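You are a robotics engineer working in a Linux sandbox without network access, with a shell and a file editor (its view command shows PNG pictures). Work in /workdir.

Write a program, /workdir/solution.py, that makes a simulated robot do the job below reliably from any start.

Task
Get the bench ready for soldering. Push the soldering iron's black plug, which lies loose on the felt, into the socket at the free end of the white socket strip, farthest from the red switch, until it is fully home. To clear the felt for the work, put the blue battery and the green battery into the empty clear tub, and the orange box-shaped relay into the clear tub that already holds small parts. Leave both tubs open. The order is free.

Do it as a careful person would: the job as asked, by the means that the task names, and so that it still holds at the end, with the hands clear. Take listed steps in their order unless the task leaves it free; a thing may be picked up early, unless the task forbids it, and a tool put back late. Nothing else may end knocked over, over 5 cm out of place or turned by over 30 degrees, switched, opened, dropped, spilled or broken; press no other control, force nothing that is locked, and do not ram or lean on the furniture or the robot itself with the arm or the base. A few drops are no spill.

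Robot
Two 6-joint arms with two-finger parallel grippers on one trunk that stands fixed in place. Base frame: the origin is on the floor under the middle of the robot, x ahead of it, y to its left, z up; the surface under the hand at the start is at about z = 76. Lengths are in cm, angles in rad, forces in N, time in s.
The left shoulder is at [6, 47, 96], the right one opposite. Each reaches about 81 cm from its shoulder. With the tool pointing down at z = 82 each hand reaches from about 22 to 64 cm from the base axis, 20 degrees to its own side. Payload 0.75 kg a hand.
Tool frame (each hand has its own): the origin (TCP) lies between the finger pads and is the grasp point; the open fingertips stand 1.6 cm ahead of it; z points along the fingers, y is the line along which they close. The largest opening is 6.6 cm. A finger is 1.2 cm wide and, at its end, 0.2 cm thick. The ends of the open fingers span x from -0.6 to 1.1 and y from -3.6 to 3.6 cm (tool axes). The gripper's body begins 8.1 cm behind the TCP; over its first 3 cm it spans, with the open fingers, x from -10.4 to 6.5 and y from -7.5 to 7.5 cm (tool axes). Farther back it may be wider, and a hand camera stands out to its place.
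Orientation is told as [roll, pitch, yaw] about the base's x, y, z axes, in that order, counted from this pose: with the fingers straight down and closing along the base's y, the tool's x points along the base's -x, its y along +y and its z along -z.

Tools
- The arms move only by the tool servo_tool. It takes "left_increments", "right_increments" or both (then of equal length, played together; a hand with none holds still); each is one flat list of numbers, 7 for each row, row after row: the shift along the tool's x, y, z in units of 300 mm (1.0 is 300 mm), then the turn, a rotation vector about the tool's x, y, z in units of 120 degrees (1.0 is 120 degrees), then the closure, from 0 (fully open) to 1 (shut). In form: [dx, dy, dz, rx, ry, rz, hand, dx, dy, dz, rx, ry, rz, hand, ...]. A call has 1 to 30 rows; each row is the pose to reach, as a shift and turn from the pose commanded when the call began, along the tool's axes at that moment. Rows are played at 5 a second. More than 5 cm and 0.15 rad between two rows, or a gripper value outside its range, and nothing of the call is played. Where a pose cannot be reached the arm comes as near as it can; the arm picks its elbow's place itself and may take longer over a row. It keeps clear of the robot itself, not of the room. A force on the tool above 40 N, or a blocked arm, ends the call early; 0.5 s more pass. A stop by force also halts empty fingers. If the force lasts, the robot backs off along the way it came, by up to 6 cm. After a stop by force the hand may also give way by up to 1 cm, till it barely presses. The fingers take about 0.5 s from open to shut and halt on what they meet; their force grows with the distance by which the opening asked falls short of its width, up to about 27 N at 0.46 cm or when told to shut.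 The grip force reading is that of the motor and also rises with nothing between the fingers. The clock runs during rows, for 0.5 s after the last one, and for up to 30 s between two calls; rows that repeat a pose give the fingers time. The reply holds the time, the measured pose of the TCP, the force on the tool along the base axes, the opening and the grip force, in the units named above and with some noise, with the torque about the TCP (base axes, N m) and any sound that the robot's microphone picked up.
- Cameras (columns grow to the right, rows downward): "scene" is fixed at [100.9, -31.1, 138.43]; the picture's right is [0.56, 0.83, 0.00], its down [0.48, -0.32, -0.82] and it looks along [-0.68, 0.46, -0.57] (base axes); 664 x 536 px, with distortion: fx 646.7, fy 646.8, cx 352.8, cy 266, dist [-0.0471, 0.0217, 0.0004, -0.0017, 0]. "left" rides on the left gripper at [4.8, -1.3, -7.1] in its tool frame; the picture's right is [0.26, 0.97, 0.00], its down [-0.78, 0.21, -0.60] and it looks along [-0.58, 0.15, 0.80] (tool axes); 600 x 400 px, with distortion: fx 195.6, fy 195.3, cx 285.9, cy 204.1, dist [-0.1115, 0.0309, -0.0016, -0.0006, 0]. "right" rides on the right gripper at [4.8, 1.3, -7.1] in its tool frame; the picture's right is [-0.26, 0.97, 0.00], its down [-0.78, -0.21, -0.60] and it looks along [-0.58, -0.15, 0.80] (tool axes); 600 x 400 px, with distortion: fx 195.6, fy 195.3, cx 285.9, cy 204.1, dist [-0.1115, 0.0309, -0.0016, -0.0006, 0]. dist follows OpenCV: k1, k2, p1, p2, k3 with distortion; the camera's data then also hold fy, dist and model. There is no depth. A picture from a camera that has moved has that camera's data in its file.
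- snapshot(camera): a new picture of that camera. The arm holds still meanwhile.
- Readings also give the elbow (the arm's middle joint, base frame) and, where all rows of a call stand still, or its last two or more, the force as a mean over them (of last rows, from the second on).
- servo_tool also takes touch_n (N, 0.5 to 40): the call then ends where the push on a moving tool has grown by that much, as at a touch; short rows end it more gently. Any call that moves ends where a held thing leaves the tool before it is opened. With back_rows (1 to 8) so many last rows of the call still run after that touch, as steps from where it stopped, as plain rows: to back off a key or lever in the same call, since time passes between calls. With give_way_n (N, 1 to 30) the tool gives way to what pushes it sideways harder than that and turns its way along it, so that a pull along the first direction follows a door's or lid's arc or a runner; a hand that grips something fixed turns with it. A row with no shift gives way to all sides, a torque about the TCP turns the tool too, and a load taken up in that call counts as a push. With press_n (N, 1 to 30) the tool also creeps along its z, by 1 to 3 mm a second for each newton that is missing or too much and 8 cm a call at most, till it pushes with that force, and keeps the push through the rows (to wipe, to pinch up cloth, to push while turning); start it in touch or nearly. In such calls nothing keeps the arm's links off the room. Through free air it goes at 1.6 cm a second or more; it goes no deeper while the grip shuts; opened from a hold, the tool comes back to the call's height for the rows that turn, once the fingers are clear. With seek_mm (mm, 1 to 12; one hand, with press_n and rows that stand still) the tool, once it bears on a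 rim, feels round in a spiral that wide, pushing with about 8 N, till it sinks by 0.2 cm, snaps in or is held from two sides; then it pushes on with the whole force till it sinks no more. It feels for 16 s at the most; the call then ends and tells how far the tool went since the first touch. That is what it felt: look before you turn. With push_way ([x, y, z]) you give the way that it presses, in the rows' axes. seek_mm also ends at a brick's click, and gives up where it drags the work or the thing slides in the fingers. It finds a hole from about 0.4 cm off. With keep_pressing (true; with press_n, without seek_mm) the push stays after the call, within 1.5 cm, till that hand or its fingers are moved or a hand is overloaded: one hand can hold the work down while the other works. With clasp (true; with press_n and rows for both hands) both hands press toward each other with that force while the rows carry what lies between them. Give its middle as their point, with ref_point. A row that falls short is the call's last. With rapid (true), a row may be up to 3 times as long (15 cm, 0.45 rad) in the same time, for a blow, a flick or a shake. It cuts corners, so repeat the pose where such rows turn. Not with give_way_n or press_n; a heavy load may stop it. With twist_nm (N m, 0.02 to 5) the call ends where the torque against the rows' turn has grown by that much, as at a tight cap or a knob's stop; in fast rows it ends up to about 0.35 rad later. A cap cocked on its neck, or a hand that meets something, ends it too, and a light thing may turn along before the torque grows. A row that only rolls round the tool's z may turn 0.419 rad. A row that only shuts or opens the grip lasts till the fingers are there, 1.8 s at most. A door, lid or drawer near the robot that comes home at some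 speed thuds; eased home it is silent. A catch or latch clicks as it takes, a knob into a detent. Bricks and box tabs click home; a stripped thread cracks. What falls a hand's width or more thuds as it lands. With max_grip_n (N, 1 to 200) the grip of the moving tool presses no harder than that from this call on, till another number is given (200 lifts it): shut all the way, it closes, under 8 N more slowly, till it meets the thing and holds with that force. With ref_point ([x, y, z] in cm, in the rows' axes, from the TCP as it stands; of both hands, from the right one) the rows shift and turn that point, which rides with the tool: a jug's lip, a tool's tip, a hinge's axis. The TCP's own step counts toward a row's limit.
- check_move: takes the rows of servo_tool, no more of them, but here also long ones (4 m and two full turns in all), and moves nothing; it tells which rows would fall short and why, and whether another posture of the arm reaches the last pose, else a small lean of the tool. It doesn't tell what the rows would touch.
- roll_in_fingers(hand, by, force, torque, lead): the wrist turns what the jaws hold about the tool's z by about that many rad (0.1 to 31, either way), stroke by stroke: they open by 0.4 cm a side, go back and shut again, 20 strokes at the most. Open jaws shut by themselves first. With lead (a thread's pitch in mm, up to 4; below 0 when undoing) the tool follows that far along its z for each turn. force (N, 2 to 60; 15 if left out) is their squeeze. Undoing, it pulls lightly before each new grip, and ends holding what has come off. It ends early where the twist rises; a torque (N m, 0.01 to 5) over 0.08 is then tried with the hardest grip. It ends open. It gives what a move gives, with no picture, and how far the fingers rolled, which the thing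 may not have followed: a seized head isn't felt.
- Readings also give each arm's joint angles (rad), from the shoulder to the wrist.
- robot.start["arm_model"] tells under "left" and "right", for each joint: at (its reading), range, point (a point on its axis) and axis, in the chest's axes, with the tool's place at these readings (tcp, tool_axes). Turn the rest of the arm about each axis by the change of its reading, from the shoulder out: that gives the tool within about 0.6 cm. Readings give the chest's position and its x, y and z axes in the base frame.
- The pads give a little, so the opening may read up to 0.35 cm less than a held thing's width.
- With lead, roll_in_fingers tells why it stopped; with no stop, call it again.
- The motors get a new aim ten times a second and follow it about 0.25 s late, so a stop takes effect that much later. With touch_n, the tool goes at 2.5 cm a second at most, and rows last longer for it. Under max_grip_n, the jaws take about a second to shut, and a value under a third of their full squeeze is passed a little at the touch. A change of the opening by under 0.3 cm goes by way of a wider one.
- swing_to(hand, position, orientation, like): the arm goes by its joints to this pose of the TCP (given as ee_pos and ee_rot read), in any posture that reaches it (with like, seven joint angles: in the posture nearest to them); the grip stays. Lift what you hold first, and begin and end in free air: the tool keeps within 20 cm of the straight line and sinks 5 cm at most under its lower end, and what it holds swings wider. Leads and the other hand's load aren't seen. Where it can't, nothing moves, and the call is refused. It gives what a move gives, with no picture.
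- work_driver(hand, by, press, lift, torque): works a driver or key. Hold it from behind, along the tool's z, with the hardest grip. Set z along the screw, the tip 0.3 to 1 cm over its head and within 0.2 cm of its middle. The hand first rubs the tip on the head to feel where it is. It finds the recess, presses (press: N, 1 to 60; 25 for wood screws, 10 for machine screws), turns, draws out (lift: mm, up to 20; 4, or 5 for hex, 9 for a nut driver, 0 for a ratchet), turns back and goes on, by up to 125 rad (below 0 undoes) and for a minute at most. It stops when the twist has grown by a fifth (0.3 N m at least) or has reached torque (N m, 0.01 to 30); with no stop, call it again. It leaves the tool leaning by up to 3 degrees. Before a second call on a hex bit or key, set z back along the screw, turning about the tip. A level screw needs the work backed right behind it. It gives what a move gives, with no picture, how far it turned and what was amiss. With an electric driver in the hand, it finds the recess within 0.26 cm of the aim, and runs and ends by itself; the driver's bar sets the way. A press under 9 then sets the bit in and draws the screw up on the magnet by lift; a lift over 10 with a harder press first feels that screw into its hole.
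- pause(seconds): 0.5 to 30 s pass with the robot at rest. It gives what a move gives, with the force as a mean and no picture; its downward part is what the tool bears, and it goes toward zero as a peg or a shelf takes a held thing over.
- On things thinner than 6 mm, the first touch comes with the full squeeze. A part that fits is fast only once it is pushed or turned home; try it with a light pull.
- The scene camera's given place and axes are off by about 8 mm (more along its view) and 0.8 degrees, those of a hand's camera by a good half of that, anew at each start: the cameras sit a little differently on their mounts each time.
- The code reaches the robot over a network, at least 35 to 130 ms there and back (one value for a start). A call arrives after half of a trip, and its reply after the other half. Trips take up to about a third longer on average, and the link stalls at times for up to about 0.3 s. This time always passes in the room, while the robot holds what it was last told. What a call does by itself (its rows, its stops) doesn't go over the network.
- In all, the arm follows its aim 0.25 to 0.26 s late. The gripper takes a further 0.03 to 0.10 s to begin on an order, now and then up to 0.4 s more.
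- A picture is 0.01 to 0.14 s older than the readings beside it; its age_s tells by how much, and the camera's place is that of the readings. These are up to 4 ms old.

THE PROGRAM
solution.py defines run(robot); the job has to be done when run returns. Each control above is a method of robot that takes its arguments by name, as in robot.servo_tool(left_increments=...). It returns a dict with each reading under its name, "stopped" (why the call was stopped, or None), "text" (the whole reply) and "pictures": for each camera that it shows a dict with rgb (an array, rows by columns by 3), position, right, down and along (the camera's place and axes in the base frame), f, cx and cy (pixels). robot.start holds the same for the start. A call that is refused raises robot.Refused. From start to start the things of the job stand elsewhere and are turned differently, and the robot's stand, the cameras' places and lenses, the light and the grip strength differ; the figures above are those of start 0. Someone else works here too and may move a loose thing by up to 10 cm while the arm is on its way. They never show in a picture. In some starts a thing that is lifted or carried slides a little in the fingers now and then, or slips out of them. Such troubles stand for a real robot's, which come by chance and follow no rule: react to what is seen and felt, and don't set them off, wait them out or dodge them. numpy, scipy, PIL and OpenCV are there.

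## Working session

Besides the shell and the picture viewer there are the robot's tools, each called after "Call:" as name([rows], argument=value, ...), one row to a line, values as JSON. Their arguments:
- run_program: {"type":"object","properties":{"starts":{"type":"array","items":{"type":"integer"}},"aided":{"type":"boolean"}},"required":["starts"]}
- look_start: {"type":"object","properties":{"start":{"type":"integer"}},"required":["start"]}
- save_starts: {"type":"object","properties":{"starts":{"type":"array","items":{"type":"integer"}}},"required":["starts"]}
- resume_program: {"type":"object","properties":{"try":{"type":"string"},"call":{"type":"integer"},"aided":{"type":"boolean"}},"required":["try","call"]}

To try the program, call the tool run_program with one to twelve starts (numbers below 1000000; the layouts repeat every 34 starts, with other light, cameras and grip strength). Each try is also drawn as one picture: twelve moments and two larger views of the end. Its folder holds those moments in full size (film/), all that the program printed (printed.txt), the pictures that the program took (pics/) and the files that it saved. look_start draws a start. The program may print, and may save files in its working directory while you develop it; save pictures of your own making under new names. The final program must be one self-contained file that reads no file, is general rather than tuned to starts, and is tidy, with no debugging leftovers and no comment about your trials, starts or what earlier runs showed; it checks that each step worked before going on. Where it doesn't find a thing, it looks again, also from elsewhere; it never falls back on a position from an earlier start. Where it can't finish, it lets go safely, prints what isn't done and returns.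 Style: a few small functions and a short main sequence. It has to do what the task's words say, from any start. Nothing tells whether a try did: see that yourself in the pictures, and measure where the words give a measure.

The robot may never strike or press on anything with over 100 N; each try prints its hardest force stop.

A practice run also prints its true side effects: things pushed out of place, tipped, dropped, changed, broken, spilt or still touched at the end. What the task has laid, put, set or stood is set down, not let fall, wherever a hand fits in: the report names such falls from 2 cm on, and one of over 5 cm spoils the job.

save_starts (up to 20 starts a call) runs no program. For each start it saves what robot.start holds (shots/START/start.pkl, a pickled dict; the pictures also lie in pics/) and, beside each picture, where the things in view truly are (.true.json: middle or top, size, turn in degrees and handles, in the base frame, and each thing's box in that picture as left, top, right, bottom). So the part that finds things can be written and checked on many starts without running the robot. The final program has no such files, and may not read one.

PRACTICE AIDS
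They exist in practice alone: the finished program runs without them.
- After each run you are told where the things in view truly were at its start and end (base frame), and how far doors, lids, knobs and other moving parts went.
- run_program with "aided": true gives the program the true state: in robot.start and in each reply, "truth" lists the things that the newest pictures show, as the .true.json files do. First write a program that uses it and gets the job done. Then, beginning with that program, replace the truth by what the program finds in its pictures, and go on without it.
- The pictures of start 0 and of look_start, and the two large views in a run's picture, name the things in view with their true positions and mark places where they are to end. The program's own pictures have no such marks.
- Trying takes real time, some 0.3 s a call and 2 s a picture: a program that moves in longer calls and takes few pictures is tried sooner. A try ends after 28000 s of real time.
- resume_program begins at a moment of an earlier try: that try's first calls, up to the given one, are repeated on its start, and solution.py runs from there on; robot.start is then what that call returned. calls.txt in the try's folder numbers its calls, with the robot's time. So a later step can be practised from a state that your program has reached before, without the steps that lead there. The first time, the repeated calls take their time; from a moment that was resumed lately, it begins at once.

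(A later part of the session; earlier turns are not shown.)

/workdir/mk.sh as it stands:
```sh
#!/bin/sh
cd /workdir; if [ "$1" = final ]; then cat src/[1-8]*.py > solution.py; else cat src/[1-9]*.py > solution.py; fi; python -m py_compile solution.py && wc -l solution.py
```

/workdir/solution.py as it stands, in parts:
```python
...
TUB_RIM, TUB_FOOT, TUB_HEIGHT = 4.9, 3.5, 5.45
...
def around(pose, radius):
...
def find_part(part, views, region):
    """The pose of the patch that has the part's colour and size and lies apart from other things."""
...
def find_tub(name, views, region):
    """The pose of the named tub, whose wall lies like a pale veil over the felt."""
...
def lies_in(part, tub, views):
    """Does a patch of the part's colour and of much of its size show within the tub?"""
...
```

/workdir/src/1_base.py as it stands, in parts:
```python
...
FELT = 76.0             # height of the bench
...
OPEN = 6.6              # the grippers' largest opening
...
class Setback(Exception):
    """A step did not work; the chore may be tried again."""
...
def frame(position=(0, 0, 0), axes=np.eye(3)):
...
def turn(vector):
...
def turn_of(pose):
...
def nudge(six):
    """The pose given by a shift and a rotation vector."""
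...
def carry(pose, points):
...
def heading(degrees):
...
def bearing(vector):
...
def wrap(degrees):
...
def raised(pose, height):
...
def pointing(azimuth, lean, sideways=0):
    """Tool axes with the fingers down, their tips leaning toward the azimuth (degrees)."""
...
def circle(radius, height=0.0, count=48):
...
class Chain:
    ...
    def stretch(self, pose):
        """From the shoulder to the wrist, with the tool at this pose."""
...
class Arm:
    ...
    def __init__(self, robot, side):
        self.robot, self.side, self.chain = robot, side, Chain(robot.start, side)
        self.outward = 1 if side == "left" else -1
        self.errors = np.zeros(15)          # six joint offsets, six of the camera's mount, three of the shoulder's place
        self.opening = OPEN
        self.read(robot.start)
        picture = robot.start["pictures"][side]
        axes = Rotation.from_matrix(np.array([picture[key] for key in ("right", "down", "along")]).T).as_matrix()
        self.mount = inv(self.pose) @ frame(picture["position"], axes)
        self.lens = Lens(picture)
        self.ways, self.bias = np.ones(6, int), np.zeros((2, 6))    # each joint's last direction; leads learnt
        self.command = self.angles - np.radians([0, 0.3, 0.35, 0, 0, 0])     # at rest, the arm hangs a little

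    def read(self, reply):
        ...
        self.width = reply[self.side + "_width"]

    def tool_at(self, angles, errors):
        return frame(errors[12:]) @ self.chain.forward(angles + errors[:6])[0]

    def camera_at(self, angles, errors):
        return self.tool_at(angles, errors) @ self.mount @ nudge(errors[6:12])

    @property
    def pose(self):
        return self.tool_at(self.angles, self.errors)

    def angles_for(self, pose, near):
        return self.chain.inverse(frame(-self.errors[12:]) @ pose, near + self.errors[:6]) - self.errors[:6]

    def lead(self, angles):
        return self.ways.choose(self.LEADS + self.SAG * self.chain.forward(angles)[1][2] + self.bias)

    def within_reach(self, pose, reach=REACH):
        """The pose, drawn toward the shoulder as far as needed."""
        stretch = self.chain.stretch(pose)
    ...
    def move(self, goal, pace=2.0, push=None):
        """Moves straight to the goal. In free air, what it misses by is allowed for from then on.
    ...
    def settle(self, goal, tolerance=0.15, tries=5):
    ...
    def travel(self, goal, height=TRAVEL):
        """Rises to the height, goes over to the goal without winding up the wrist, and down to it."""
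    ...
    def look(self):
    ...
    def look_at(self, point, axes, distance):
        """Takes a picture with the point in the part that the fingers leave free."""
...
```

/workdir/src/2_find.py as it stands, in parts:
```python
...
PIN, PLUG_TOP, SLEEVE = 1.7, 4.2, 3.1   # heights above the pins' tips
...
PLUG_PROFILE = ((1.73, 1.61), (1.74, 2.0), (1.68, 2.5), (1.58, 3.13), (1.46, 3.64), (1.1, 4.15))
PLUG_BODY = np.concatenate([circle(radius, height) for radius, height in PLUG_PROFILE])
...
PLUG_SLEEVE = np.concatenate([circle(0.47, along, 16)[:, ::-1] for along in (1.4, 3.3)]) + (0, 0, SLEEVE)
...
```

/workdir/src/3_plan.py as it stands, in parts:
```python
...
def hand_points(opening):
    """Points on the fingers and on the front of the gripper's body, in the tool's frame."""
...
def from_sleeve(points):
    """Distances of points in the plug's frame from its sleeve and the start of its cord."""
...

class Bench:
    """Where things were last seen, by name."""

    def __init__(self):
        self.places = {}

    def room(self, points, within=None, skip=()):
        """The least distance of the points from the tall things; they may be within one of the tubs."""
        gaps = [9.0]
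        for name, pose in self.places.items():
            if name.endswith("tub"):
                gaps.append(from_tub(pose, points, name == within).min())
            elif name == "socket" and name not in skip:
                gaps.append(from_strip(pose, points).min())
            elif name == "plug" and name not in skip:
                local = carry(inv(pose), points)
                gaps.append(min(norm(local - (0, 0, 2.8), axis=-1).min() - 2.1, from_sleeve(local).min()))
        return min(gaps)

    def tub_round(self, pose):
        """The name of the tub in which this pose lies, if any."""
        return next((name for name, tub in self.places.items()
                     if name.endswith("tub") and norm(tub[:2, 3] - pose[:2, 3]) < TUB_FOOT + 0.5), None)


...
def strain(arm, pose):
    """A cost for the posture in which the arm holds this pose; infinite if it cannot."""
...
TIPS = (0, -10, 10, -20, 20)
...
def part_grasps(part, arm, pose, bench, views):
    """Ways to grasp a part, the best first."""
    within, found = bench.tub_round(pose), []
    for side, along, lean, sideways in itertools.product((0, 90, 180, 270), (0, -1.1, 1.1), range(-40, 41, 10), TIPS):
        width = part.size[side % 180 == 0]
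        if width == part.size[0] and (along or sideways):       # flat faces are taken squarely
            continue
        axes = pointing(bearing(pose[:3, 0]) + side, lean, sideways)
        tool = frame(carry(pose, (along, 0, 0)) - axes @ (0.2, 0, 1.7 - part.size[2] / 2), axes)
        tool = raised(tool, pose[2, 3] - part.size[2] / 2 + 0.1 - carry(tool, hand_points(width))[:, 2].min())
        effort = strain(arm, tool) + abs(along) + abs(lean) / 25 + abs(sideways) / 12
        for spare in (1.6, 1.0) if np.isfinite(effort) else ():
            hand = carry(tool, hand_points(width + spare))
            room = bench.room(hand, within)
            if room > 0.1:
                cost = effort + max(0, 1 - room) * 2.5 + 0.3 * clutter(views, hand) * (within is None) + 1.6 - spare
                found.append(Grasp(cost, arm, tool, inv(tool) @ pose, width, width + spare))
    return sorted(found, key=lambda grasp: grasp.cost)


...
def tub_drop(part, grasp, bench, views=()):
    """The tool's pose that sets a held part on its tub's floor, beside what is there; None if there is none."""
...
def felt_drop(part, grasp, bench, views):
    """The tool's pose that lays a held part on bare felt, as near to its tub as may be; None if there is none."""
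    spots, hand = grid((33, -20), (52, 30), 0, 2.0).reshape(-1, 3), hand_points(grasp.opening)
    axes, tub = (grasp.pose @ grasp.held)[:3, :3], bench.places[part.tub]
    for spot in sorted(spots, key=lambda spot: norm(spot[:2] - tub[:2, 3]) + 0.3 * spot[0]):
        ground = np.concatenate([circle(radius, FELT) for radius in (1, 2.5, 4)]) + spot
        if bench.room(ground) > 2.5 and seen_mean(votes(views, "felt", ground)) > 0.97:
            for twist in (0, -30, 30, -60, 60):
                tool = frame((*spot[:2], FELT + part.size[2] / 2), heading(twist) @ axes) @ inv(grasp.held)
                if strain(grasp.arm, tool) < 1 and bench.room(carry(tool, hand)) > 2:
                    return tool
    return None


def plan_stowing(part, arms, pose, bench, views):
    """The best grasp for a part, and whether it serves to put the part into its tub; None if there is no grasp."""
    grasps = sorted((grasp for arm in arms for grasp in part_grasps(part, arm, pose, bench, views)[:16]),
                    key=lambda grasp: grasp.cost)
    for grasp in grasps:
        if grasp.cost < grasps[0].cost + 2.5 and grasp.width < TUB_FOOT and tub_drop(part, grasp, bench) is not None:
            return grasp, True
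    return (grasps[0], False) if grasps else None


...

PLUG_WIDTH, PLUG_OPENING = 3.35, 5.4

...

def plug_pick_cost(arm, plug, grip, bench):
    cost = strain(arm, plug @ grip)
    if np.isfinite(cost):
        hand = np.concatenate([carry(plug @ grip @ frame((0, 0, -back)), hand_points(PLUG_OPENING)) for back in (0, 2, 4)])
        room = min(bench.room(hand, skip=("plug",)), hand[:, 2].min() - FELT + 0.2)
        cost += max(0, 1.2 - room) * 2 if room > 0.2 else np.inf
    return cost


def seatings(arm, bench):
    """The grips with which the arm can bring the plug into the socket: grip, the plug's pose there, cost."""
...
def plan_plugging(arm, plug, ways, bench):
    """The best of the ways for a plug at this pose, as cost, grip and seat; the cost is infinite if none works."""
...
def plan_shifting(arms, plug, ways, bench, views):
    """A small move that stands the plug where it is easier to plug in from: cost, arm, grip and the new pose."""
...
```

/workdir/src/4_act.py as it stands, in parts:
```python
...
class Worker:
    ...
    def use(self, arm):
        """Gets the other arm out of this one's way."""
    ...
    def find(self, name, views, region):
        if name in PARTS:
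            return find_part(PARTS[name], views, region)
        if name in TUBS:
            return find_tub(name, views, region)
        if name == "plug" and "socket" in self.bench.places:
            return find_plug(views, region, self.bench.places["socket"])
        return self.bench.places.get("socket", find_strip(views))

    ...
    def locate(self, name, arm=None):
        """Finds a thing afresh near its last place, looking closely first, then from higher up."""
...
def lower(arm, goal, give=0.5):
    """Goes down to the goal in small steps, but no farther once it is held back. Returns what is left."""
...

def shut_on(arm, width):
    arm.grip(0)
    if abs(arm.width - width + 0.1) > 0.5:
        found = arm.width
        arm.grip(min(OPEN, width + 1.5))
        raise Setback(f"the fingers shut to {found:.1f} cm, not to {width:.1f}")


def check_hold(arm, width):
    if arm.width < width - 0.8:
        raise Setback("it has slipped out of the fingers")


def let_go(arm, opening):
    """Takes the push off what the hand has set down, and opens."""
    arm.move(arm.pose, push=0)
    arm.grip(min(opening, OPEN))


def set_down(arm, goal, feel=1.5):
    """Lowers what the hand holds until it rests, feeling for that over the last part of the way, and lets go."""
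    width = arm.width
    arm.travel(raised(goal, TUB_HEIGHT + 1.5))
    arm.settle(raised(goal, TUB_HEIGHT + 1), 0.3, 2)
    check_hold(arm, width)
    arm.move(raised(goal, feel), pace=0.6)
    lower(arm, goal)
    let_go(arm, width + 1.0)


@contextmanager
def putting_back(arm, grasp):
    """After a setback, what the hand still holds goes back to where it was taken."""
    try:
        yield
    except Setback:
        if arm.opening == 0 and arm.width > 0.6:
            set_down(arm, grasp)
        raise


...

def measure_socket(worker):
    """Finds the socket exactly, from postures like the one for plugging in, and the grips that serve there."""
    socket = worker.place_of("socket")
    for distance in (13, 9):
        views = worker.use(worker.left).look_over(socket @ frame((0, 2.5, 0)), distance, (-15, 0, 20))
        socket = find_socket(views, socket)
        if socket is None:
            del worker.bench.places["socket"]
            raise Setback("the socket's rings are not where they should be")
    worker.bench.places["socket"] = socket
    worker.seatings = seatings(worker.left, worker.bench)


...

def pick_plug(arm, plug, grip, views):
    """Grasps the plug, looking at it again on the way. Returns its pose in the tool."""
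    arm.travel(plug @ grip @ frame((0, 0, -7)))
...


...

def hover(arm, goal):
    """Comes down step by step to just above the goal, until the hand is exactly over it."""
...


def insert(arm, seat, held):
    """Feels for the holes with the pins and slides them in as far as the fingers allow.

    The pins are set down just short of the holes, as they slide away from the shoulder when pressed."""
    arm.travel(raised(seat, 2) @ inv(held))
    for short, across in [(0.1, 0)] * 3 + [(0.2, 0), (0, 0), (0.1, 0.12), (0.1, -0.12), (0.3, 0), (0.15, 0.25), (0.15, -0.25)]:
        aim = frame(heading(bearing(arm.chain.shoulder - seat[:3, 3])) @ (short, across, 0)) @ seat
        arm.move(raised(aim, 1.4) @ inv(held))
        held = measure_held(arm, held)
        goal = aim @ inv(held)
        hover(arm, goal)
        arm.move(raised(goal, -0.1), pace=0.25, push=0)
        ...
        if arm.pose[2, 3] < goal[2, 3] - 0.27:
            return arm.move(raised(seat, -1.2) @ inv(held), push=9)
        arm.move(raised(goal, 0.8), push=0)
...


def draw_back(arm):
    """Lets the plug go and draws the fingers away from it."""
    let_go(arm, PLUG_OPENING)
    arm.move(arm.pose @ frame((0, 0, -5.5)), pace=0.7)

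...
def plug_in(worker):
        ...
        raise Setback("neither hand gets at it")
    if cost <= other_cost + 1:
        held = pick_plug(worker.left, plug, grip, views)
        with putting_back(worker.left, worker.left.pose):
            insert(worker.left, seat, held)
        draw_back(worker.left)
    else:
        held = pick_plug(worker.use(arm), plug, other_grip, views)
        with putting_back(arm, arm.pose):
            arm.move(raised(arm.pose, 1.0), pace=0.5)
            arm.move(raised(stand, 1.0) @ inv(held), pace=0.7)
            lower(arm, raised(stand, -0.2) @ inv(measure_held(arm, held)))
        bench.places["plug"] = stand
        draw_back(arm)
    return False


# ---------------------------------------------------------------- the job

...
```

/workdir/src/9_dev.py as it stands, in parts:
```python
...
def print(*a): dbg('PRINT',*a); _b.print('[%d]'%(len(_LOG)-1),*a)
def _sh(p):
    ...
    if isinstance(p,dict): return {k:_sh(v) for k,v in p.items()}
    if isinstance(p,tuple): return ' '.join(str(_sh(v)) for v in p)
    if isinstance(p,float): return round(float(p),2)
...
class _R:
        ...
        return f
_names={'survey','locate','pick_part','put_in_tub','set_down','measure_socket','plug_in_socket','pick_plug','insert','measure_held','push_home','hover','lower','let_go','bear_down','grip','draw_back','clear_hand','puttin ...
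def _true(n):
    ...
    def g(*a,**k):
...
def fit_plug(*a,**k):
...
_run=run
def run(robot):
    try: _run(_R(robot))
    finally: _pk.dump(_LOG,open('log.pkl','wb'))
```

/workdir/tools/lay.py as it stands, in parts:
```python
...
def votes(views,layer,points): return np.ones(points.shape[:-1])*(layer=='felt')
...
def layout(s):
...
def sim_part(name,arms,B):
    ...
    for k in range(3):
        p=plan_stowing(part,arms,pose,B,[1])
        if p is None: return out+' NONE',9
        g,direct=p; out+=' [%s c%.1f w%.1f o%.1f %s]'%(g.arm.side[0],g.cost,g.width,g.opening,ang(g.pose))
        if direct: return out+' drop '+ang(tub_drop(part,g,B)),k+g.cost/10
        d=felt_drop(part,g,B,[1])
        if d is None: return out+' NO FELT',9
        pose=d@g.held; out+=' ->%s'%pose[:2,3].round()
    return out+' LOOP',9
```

```bash
cd /workdir && python - <<'E'
def sub(f,a,b,n=1):
    s=open(f).read(); assert s.count(a)>=1,(f,a); open(f,'w').write(s.replace(a,b) if n==0 else s.replace(a,b,n))
f='src/3_plan.py'
sub(f,'range(-40, 41, 10), TIPS)','range(-50, 51, 10), TIPS)')
sub(f,'''def plug_pick_cost(arm, plug, grip, bench):
    cost = strain(arm, plug @ grip)
    if np.isfinite(cost):
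        hand = np.concatenate([carry(plug @ grip @ frame((0, 0, -back)), hand_points(PLUG_OPENING)) for back in (0, 2, 4)])
        room = min(bench.room(hand, skip=("plug",)), hand[:, 2].min() - FELT + 0.2)
        cost += max(0, 1.2 - room) * 2 if room > 0.2 else np.inf
    return cost
''','''def room_at_plug(tool, bench):
    """The room that the hand has on its way to a grip on the plug, opened no more than it must be."""
    hand = np.concatenate([carry(tool @ frame((0, 0, -back)), hand_points(PLUG_WIDTH + 1)) for back in (0, 2, 4)])
    return min(bench.room(hand, skip=("plug",)), hand[:, 2].min() - FELT + 0.5)


def plug_pick_cost(arm, plug, grip, bench):
    cost = strain(arm, plug @ grip)
    if np.isfinite(cost):
        room = room_at_plug(plug @ grip, bench)
        cost += max(0, 1.4 - room) * 2 if room > 0.1 else np.inf
    return cost
''')
E
cat >> tools/lay.py <<'E'
def gaz(g): return 'az%4.0f lean%3.0f'%(bearing(g[:3,2]),np.degrees(np.arccos(-g[2,2])))
def sim_plug(arms,B,W,kept=.6):
    plug=B.places['plug']; p0=plug.copy(); out=''; res=9
    for k in range(4):
        cost,grip,seat=plan_plugging(arms[0],plug,W,B)
        oc,arm,og,stand=plan_shifting(arms,plug,W,B,[1]) if cost>5 else (np.inf,None,None,None)
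        if np.isinf(min(cost,oc)): out+=' NONE'; break
        if cost<=oc+1:
            out+=' direct c%.1f %s seat%4.0f twist%4.0f room%.1f wrist %.1f %.1f'%(cost,gaz(grip),bearing(seat[:3,0]),np.degrees(norm(turn_of(seat@inv(plug)))),room_at_plug(plug@grip,B),norm(arms[0].chain.stretch(plug@grip)),norm(arms[0].chain.stretch(seat@grip))); res=k+min(cost,9)/10; break
        tw=wrap(bearing(stand[:3,0])-bearing(plug[:3,0]))
        out+=' (%.1f) shift %s c%.1f %s by %s tw%.0f;'%(cost,arm.side[0],oc,gaz(og),(stand-plug)[:2,3].round(),tw)
        plug=frame(stand[:3,3],heading(bearing(plug[:3,0])+kept*tw)); B.places['plug']=plug
    B.places['plug']=p0
    return out,res
E
cat > /tmp/a.py <<'E'
exec(open('/workdir/tools/lay.py').read())
for s in range(int(sys.argv[1]),34,2):
    arms,B=layout(s); t=time.time(); W=seatings(arms[0],B)
    o,c=sim_plug(arms,B,W); p=B.places['plug']
    print('%2d'%s,p[:2,3].round(),'%4.0f'%bearing(p[:3,0]),o,'%.0fs'%(time.time()-t))
E
(python /tmp/a.py 0 > /tmp/o1 &  python /tmp/a.py 1 > /tmp/o2; wait); sort -n /tmp/o1 /tmp/o2
```

```text
 0 [48.  1.] -177  direct c2.2 az 162 lean 30 seat 180 twist   3 room0.8 wrist 54.4 55.6 0s
 1 [60.  9.]   35  direct c3.2 az -36 lean 36 seat   0 twist  35 room0.6 wrist 56.3 53.9 0s
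 2 [51.  1.]  -55  direct c1.3 az -18 lean 36 seat   0 twist  55 room1.8 wrist 54.2 56.2 0s
 3 [45. -2.]  -13  direct c0.2 az -24 lean 33 seat   0 twist  13 room1.8 wrist 52.4 54.6 0s
 4 [58. 12.]  -72  direct c4.8 az  12 lean 39 seat   0 twist  72 room0.1 wrist 51.5 55.9 0s
 5 [57.  7.]   34  direct c1.6 az -36 lean 36 seat   0 twist  34 room1.8 wrist 56.2 53.9 0s
 6 [48.  5.]  117  direct c2.3 az 168 lean 39 seat 180 twist  63 room1.8 wrist 48.9 55.8 0s
 7 [46. -1.]  168  direct c0.7 az 168 lean 36 seat 180 twist  12 room1.8 wrist 52.1 54.1 0s
 8 [54. -4.]   50  (inf) shift r c3.6 az   0 lean 27 by [-7.  4.] tw-25; direct c1.8 az -30 lean 36 seat   0 twist  35 room1.8 wrist 55.8 56.0 1s
 9 [58. 10.]  -19  direct c1.6 az  -6 lean 36 seat   0 twist  19 room0.7 wrist 51.8 54.5 1s
10 [48. -2.] -143  (inf) shift r c3.2 az-168 lean 27 by [-4.  0.] tw-25; direct c2.2 az 162 lean 36 seat 180 twist  22 room1.7 wrist 56.1 56.2 2s
11 [52. -2.]   76  (inf) shift r c4.6 az  -6 lean 27 by [-7.  4.] tw-50; direct c1.9 az -30 lean 36 seat   0 twist  46 room1.8 wrist 55.2 56.0 1s
12 [46.  1.]  -16  direct c0.7 az -24 lean 30 seat   0 twist  16 room1.3 wrist 51.3 55.5 1s
13 [48.  2.]  -97  direct c2.7 az   0 lean 36 seat   0 twist  97 room1.8 wrist 54.9 55.1 0s
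14 [49. -1.]  -80  direct c1.9 az   0 lean 36 seat   0 twist  80 room1.8 wrist 55.1 55.1 0s
15 [52.  2.]   31  direct c1.3 az -30 lean 36 seat   0 twist  31 room1.8 wrist 56.2 53.7 0s
16 [52.  2.]  153  direct c1.3 az 168 lean 30 seat 180 twist  27 room1.3 wrist 54.1 55.8 0s
17 [59.  8.]    8  direct c0.2 az -24 lean 36 seat   0 twist   8 room1.4 wrist 54.5 53.7 0s
18 [59.  7.] -113  (inf) shift l c9.7 az  36 lean 45 by [-7. -4.] tw50; direct c2.1 az   0 lean 36 seat   0 twist  83 room1.8 wrist 55.1 55.0 2s
19 [52.  9.]   -7  direct c1.6 az -12 lean 30 seat   0 twist   7 room0.8 wrist 50.5 55.8 0s
20 [59.  6.] -152  NONE 2s
21 [58.  8.]   61  NONE 2s
22 [52. -1.]  115  direct c2.1 az-180 lean 39 seat 180 twist  65 room1.8 wrist 55.0 54.3 0s
23 [47.  0.]  -79  direct c1.6 az -12 lean 36 seat   0 twist  79 room1.8 wrist 54.4 54.1 0s
24 [54.  9.] -158  direct c1.0 az 168 lean 36 seat 180 twist  22 room1.8 wrist 54.0 54.1 0s
25 [52.  2.]  -41  direct c0.5 az -24 lean 33 seat   0 twist  41 room1.8 wrist 54.1 54.6 0s
26 [56. 10.]  -32  direct c0.8 az -24 lean 30 seat   0 twist  32 room1.3 wrist 52.4 55.5 0s
27 [47.  2.] -118  direct c4.5 az  12 lean 39 seat   0 twist 118 room1.8 wrist 55.7 55.9 0s
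28 [44.  1.] -148  direct c2.2 az 162 lean 36 seat 180 twist  32 room1.8 wrist 55.5 56.2 0s
29 [55.  9.]  -74  direct c3.0 az  -6 lean 42 seat   0 twist  74 room1.2 wrist 53.1 55.6 0s
30 [48. -0.]   90  direct c4.3 az-180 lean 33 seat 180 twist  90 room0.8 wrist 55.3 55.8 0s
31 [55. 16.]  -84  direct c3.9 az   0 lean 33 seat   0 twist  84 room0.6 wrist 52.1 55.8 1s
32 [60. 11.] -111  NONE 2s
33 [56. 11.]  -43  direct c0.6 az -12 lean 36 seat   0 twist  43 room1.4 wrist 50.4 54.1 0s
```

```bash
cd /workdir && python - <<'E'
s=open('src/3_plan.py').read()
a=s.index('PLUG_WIDTH, PLUG_OPENING')
new='''Grip = namedtuple("Grip", "pose width cost")     # pose: the tool's, in the plug's frame
PLUG_WIDTH, SLEEVE_WIDTH, PLUG_OPENING = 3.35, 0.95, 5.4


def body_grips(leans):
    """Grips that hold the plug's body and leave its sleeve free."""
    for azimuth, lean in itertools.product(range(-180, 180, 6), leans):
        tool = frame((0, 0, 3.15), pointing(azimuth, lean))
        room = min(from_sleeve(carry(tool @ frame((0, 0, -back)), hand_points(opening))).min()
                   for opening, back in ((3.4, 0), (4.4, 0), (PLUG_OPENING, 0), (PLUG_OPENING, 0.35)))
        if room > 0.15:
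            yield Grip(tool, PLUG_WIDTH, max(0, 0.7 - room) * 2 + max(0, lean - 35) / 8)


def sleeve_grips():
    """Grips on the plug's stiff sleeve, from all round it. They serve to shift the plug or to stand it up."""
    for roll, side, lean in itertools.product(range(-180, 180, 12), (0, 180), range(-45, 46, 15)):
        tool = frame((2.85, 0, SLEEVE), turn([np.radians(roll), 0, 0]) @ pointing(side, lean)) @ frame((-0.15, 0, -0.7))
        room = min(from_body(carry(tool, hand_points(opening))).min() for opening in (SLEEVE_WIDTH, 3))
        if room > 0.15:
            yield Grip(tool, SLEEVE_WIDTH, 1 + max(0, 0.5 - room) * 2)


def room_for(grip, plug, bench):
    """The room that the hand has on its way to a grip on the plug, opened no more than it must be."""
    hand = np.concatenate([carry(plug @ grip.pose @ frame((0, 0, -back)), hand_points(width + 1))
                           for back, width in ((0, grip.width), (2, grip.width), (3.5, PLUG_WIDTH))])
    return min(bench.room(hand, skip=("plug",)), 2 * (hand[:, 2].min() - FELT))


def grip_cost(arm, grip, plug, bench):
    cost = strain(arm, plug @ grip.pose)
    if np.isfinite(cost):
        room = room_for(grip, plug, bench)
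        cost += max(0, 1.4 - room) * 2 if room > 0.1 else np.inf
    return cost


def seatings(arm, bench):
    """The grips with which the arm can bring the plug into the socket: cost, grip and the plug's pose there."""
    ways = []
    for grip, half_turn in itertools.product(body_grips(range(24, 51, 3)), (0, 180)):
        seat = bench.places["socket"] @ frame(axes=heading(half_turn))
        cost = grip.cost + 0.5 * (half_turn > 0) + max(strain(arm, raised(seat, height) @ grip.pose) for height in (0, 3))
        hand = carry(raised(seat, -1) @ grip.pose, hand_points(OPEN))
        if np.isfinite(cost) and bench.room(hand, skip=("plug", "socket")) > 0.6:
            ways.append((cost, grip, seat))
    return sorted(ways, key=lambda way: way[0])


def plan_plugging(arm, plug, ways, bench):
    """The best of the ways for a plug at this pose; its cost is infinite if none works."""
    best = np.inf, None, None
    for cost, grip, seat in ways:
        twist = np.degrees(norm(turn_of(seat @ inv(plug))))
        cost += (twist / 70) ** 2
        if twist < 150 and cost < best[0]:
            cost += grip_cost(arm, grip, plug, bench)
            if cost < best[0]:
                best = cost, grip, seat
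    return best


def plan_shifting(arms, plug, ways, bench, views):
    """A small move that stands the plug where it is easier to plug in from: cost, arm, grip and the new pose."""
    middle, yaw = carry(plug, (0, 0, 2.8)), bearing(plug[:3, 0])
    stands = []
    for shift, twist in itertools.product(np.r_[[(0, 0, 0)], circle(4, count=8), circle(8, count=12)], (0, -25, 25, -50, 50)):
        stand, likely = (frame((*(middle + shift)[:2], FELT), heading(yaw + kept * twist)) for kept in (1, 0.6))
        ground = carry(stand, np.r_[circle(2.5), circle(1.0, count=8)])
        bare = np.mean((votes(views, "felt", ground) > 0.5) | (norm(ground[:, :2] - middle[:2], axis=1) < 4.5))
        if bare > 0.85 and bench.room(carry(stand, np.r_[PLUG_BODY, PLUG_SLEEVE]), skip=("plug",)) > 1.5:
            later = min(plan_plugging(arms[0], likely, ways, bench)[0], norm(stand[:2, 3] - arms[0].chain.shoulder[:2]) / 4)
            stands.append((later + norm(shift) / 8 + abs(twist) / 50, stand))
    picks = [(grip.cost + grip_cost(arm, grip, plug, bench), arm, grip)
             for grip in (*body_grips(range(0, 46, 9)), *sleeve_grips()) for arm in arms]
    picks = sorted((pick for pick in picks if np.isfinite(pick[0])), key=lambda pick: pick[0])
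    best = np.inf, None, None, None
    for later, stand in sorted(stands, key=lambda option: option[0]):
        for cost, arm, grip in picks:
            if later + cost < best[0]:
                cost += later + grip_cost(arm, grip, stand, bench)
                if cost < best[0]:
                    best = cost, arm, grip, stand
    return best
'''
s=s[:a]+new
s=s.replace('''class Bench:''','''def from_body(points):
    """Distances of points in the plug's frame from its body and pins."""
    radii, heights = zip(*PLUG_PROFILE)
    out = norm(points[..., :2], axis=-1) - np.interp(points[..., 2], heights, radii, left=1.2)
    return np.max([out, points[..., 2] - PLUG_TOP, -points[..., 2]], 0)


class Bench:''')
s=s.replace("gaps.append(min(norm(local - (0, 0, 2.8), axis=-1).min() - 2.1, from_sleeve(local).min()))","gaps.append(min(from_body(local).min(), from_sleeve(local).min()) - 0.2)")
open('src/3_plan.py','w').write(s)
s=open('tools/lay.py').read()
s=s.replace("def gaz(g): return 'az%4.0f lean%3.0f'%(bearing(g[:3,2]),np.degrees(np.arccos(-g[2,2])))","def gaz(g): p=g.pose; return '%s az%4.0f lean%3.0f'%('body' if g.width>2 else 'SLEEVE%+.0f'%np.sign(p[0,0]),bearing(p[:3,2]),np.degrees(np.arccos(-p[2,2])))")
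s=s.replace("room_at_plug(plug@grip,B)","room_for(grip,plug,B)").replace("plug@grip)","plug@grip.pose)").replace("seat@grip)","seat@grip.pose)")
open('tools/lay.py','w').write(s)
E
(python /tmp/a.py 0 > /tmp/o1 &  python /tmp/a.py 1 > /tmp/o2; wait); sort -n /tmp/o1 /tmp/o2 | grep -E "shift|NONE|c[3-9]\."
```

```text
 1 [60.  9.]   35  direct c3.2 body az -36 lean 36 seat   0 twist  35 room0.6 wrist 56.3 53.9 1s
 4 [58. 12.]  -72  direct c4.8 body az  12 lean 39 seat   0 twist  72 room0.1 wrist 51.5 55.9 1s
 8 [54. -4.]   50  (inf) shift r c3.6 body az   0 lean 27 by [-7.  4.] tw-25; direct c1.8 body az -30 lean 36 seat   0 twist  35 room2.7 wrist 55.8 56.0 1s
10 [48. -2.] -143  (inf) shift r c3.2 body az-168 lean 27 by [-4.  0.] tw-25; direct c2.2 body az 162 lean 36 seat 180 twist  22 room1.7 wrist 56.1 56.2 2s
11 [52. -2.]   76  (inf) shift r c4.6 body az  -6 lean 27 by [-7.  4.] tw-50; direct c1.9 body az -30 lean 36 seat   0 twist  46 room2.7 wrist 55.2 56.0 1s
18 [59.  7.] -113  (inf) shift l c6.4 SLEEVE-1 az  90 lean 60 by [-8.  0.] tw25; direct c2.9 body az  -6 lean 36 seat   0 twist  98 room1.6 wrist 55.7 54.5 2s
20 [59.  6.] -152  (inf) shift l c3.7 SLEEVE+1 az  90 lean 36 by [-3.  3.] tw-25; direct c0.9 body az 168 lean 36 seat 180 twist  13 room2.3 wrist 54.6 54.1 2s
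21 [58.  8.]   61  (inf) shift l c4.3 SLEEVE-1 az -90 lean 36 by [-3.  3.] tw-50; direct c0.5 body az -24 lean 33 seat   0 twist  31 room2.6 wrist 54.1 54.6 2s
27 [47.  2.] -118  direct c4.5 body az  12 lean 39 seat   0 twist 118 room2.7 wrist 55.7 55.9 1s
29 [55.  9.]  -74  direct c3.0 body az  -6 lean 42 seat   0 twist  74 room1.2 wrist 53.1 55.6 1s
30 [48. -0.]   90  direct c4.3 body az-180 lean 33 seat 180 twist  90 room0.8 wrist 55.3 55.8 1s
31 [55. 16.]  -84  direct c3.9 body az   0 lean 33 seat   0 twist  84 room0.6 wrist 52.1 55.8 1s
32 [60. 11.] -111  (inf) shift l c5.5 SLEEVE+1 az  65 lean 39 by [-4.  7.] tw-50; direct c1.3 body az 168 lean 36 seat 180 twist  39 room1.5 wrist 52.6 54.1 3s
```

```bash
cd /workdir && python - <<'E'
s=open('src/4_act.py').read()
def sub(a,b):
    global s
    assert s.count(a)==1,(s.count(a),a); s=s.replace(a,b)
sub("return find_tub(name, views, region)","return find_tub(name, views, region, self.bench.places)")
a=s.index('def shut_on'); b=s.index('def measure_socket')
s=s[:a]+'''def shut_on(arm, width):
    arm.grip(0)
    if abs(arm.width - width + 0.1) > 0.5:
        found = arm.width
        arm.grip(min(OPEN, max(found, width) + 1.2))
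        raise Setback(f"the fingers shut to {found:.1f} cm, not to {width:.1f}")


def check_hold(arm):
    if not arm.holding:
        raise Setback("it has slipped out of the fingers")


def let_go(arm, opening):
    """Takes the push off what the hand has set down, and opens."""
    arm.move(arm.pose, push=0)
    arm.grip(min(opening, OPEN))


def set_down(arm, goal, feel=1.5):
    """Lowers what the hand holds until it rests, feeling for that over the last part of the way, and lets go."""
    arm.travel(raised(goal, TUB_HEIGHT + 1.5))
    arm.settle(raised(goal, TUB_HEIGHT + 1), 0.3, 2)
    check_hold(arm)
    arm.move(raised(goal, feel), pace=0.6)
    lower(arm, goal)
    let_go(arm, arm.width + 1.0)


@contextmanager
def putting_back(arm, place):
    """After a setback, what the hand still holds goes back to the place where it was taken."""
    try:
        yield
    except Setback:
        if arm.holding:
            set_down(arm, place @ inv(arm.held))
        raise


# ---------------------------------------------------------------- the small parts

def pick_part(part, grasp):
    arm, pose = grasp.arm, grasp.pose @ grasp.held
    arm.grip(grasp.opening)
    latest = find_part(part, [arm.look_at(pose[:3, 3], grasp.pose[:3, :3], 6)], around(pose, 5))
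    if latest is None or norm(latest[:2, 3] - pose[:2, 3]) > 0.8:
        raise Setback("it has moved")
    arm.move(raised(grasp.pose, 7))
    arm.settle(raised(grasp.pose, 4), 0.25, 3)
    arm.move(raised(grasp.pose, 2.3), pace=0.6)
    if lower(arm, grasp.pose) > 0.6:
        raise Setback("the fingers met something on their way down")
    arm.grip(grasp.width + 0.6)
    arm.move(grasp.pose, push=2)
    shut_on(arm, grasp.width)
    arm.held = grasp.held


def put_in_tub(worker, part, grasp, views):
    """Carries the held part to its tub, makes sure that the tub is still there, and sets the part down in it."""
    arm = grasp.arm
    for _ in range(3):
        tub, drop = worker.bench.places[part.tub], tub_drop(part, grasp, worker.bench, views)
        if drop is None:
            break
        latest = worker.find(part.tub, [arm.look_at(tub[:3, 3] + (0, 0, 4), drop[:3, :3], 8)], around(tub, 3))
        check_hold(arm)
        if latest is not None and norm(latest[:2, 3] - tub[:2, 3]) < 0.7:
            return set_down(arm, drop, feel=3.6)
        views = worker.locate(part.tub, arm)[1]
    raise Setback(f"the hand does not get into the {part.tub}")


def stow(worker, part):
    """Takes a part to its tub, or to where it can be taken better. Returns True once it is seen lying in the tub."""
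    bench = worker.bench
    tub, tub_views = worker.locate(part.tub)
    if lies_in(part, tub, tub_views):
        return True
    pose, views = worker.locate(part.name)
    grasp, direct = plan_stowing(part, worker.arms, pose, bench, views)
    halfway = None if direct else felt_drop(part, grasp, bench, worker.survey)
    worker.use(grasp.arm)
    pick_part(part, grasp)
    with putting_back(grasp.arm, pose):
        if direct:
            put_in_tub(worker, part, grasp, tub_views)
        else:
            set_down(grasp.arm, halfway)
            bench.places[part.name] = halfway @ grasp.held
    return False


# ---------------------------------------------------------------- the plug

'''+s[b:]
a=s.index('def pick_plug'); b=s.index('def hover')
s=s[:a]+'''def pick_plug(arm, plug, grip, views, bench):
    """Grasps the plug, looking at it again on the way."""
    spare = 1 + np.clip(2 * room_for(grip, plug, bench) - 1, 0, 1)
    arm.grip(PLUG_WIDTH + spare)
    arm.travel(plug @ grip.pose @ frame((0, 0, -7)))
    for back in (7, 3.5):
        arm.settle(plug @ grip.pose @ frame((0, 0, -back)), 0.3, 2)
        views = views + [arm.look()]
        latest, share = fit_plug(views[-1:], plug, (0.3, 0.05, 0.05))
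        if share < 0.5 or norm(latest[:3, 3] - plug[:3, 3]) > 0.8:
            raise Setback("it has moved")
        plug = fit_plug(views, plug, searches=(3, 2))[0]
    arm.grip(grip.width + spare)
    arm.settle(plug @ grip.pose @ frame((0, 0, -2.5)), 0.2, 2)
    arm.move(plug @ grip.pose @ frame((0, 0, -1)), pace=0.7)
    arm.settle(plug @ grip.pose, 0.15, 4)
    shut_on(arm, grip.width)
    arm.held = frame((0, (inv(grip.pose) - inv(arm.pose) @ plug)[1, 3], 0)) @ inv(arm.pose) @ plug     # the pads centre it


def measure_held(arm):
    """The plug's pose in the tool, from a new picture: it may have slid or swung between the pads."""
    check_hold(arm)
    view, best, most = arm.look(), None, 0.6
    for x, z, swing in itertools.product((0, -0.5, 0.5), (0, -0.5, 0.5), (0, -0.25, 0.25)):
        pose, share = fit_plug([view], view.tool @ nudge([x, 0, z, 0, swing, 0]) @ arm.held, (0.4, 0.12, 0.01), (8, 5, 3, 2))
        if share > most:
            best, most = pose, share
        if most > 0.85:
            break
    if best is None:
        raise Setback("it does not sit in the fingers as it should")
    arm.held = inv(view.tool) @ best
    return arm.held


def shift(arm, stand):
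    """Lifts the held plug just clear and stands it on its pins at a place nearby."""
    arm.move(raised(arm.pose, 1 + 2.5 * (1 - (arm.pose @ arm.held)[2, 2])), pace=0.5)
    goal = stand @ inv(measure_held(arm))
    arm.move(raised(goal, max(1, arm.pose[2, 3] - goal[2, 3])), pace=0.7)
    goal = stand @ inv(measure_held(arm))
    arm.move(raised(goal, 1), pace=0.7)
    lower(arm, raised(goal, -0.2))


'''+s[b:]
sub('''def insert(arm, seat, held):''','''def insert(arm, seat):''')
sub('''    arm.travel(raised(seat, 2) @ inv(held))
''','''    arm.travel(raised(seat, 2) @ inv(measure_held(arm)))
''')
sub('''        arm.move(raised(aim, 1.4) @ inv(held))
        held = measure_held(arm, held)
        goal = aim @ inv(held)
''','''        arm.move(raised(aim, 1.4) @ inv(arm.held))
        goal = aim @ inv(measure_held(arm))
''')
sub("return arm.move(raised(seat, -1.2) @ inv(held), push=9)","return arm.move(raised(seat, -1.2) @ inv(arm.held), push=9)")
sub("    let_go(arm, PLUG_OPENING)\n","    let_go(arm, arm.width + 2)\n")
a=s.index('    if cost <= other_cost + 1:'); b=s.index('# ---------------------------------------------------------------- the job')
s=s[:a]+'''    if cost <= other_cost + 1:
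        arm, stand = worker.left, None
    pick_plug(worker.use(arm), plug, grip if stand is None else other_grip, views, bench)
    with putting_back(arm, plug):
        if stand is None:
            insert(arm, seat)
        else:
            shift(arm, stand)
            bench.places["plug"] = stand
    draw_back(arm)
    return False


'''+s[b:]
sub('''    if arm.opening == 0 and arm.width > 0.6:
        let_go''','''    if arm.holding:
        let_go''')
open('src/4_act.py','w').write(s)

s=open('src/1_base.py').read()
sub('''        self.opening = OPEN
        self.read''','''        self.opening, self.held = OPEN, None    # the opening asked for; the pose in the tool of what was last grasped
        self.read''')
sub('''    def angles_for(''','''    @property
    def holding(self):
        return self.opening == 0 and self.width > 0.45

    def angles_for(''')
open('src/1_base.py','w').write(s)

s=open('src/3_plan.py').read()
sub('''as near to its tub as may be; None if there is none."""''','''as near to its tub as may be."""''')
sub('''                    return tool
    return None
''','''                    return tool
    raise Setback("there is no way to its tub")
''')
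sub('''whether it serves to put the part into its tub; None if there is no grasp."""''','''whether it serves to put the part into its tub."""''')
sub('''    for grasp in grasps:
        if grasp.cost''','''    if not grasps:
        raise Setback("neither hand gets at it")
    for grasp in grasps:
        if grasp.cost''')
sub("    return (grasps[0], False) if grasps else None","    return grasps[0], False")
open('src/3_plan.py','w').write(s)

s=open('src/9_dev.py').read()
sub("    if isinstance(p,tuple): return","    if isinstance(p,Grip): return 'grip w%.1f az%.0f lean%.0f'%(p.width,bearing(p.pose[:3,2]),np.degrees(np.arccos(-p.pose[2,2])))\n    if isinstance(p,Grasp): return 'c%.1f %s %s w%.1f o%.1f'%(p.cost,p.arm.side,_sh(p.pose),p.width,p.opening)\n    if isinstance(p,tuple): return")
sub("'bear_down'","'shift'")
sub("""def run(robot):
    try: _run(_R(robot))""","""_ONLY=globals().get('ONLY')
_see=see_to
def see_to(w,name,steps): return True if _ONLY and name not in _ONLY else _see(w,name,steps)
def run(robot):
    try: _run(_R(robot))""")
open('src/9_dev.py','w').write(s)
s=open('tools/lay.py').read()
sub('''        p=plan_stowing(part,arms,pose,B,[1])
        if p is None: return out+' NONE',9
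''','''        try: p=plan_stowing(part,arms,pose,B,[1])
        except Setback: return out+' NONE',9
''')
sub('''        d=felt_drop(part,g,B,[1])
        if d is None: return out+' NO FELT',9
''','''        try: d=felt_drop(part,g,B,[1])
        except Setback: return out+' NO FELT',9
''')
open('tools/lay.py','w').write(s)
E
./mk.sh; echo '_ONLY=["plug"]' >> solution.py; python -m pyflakes solution.py 2>/dev/null | head
```

```text
1362 solution.py
```

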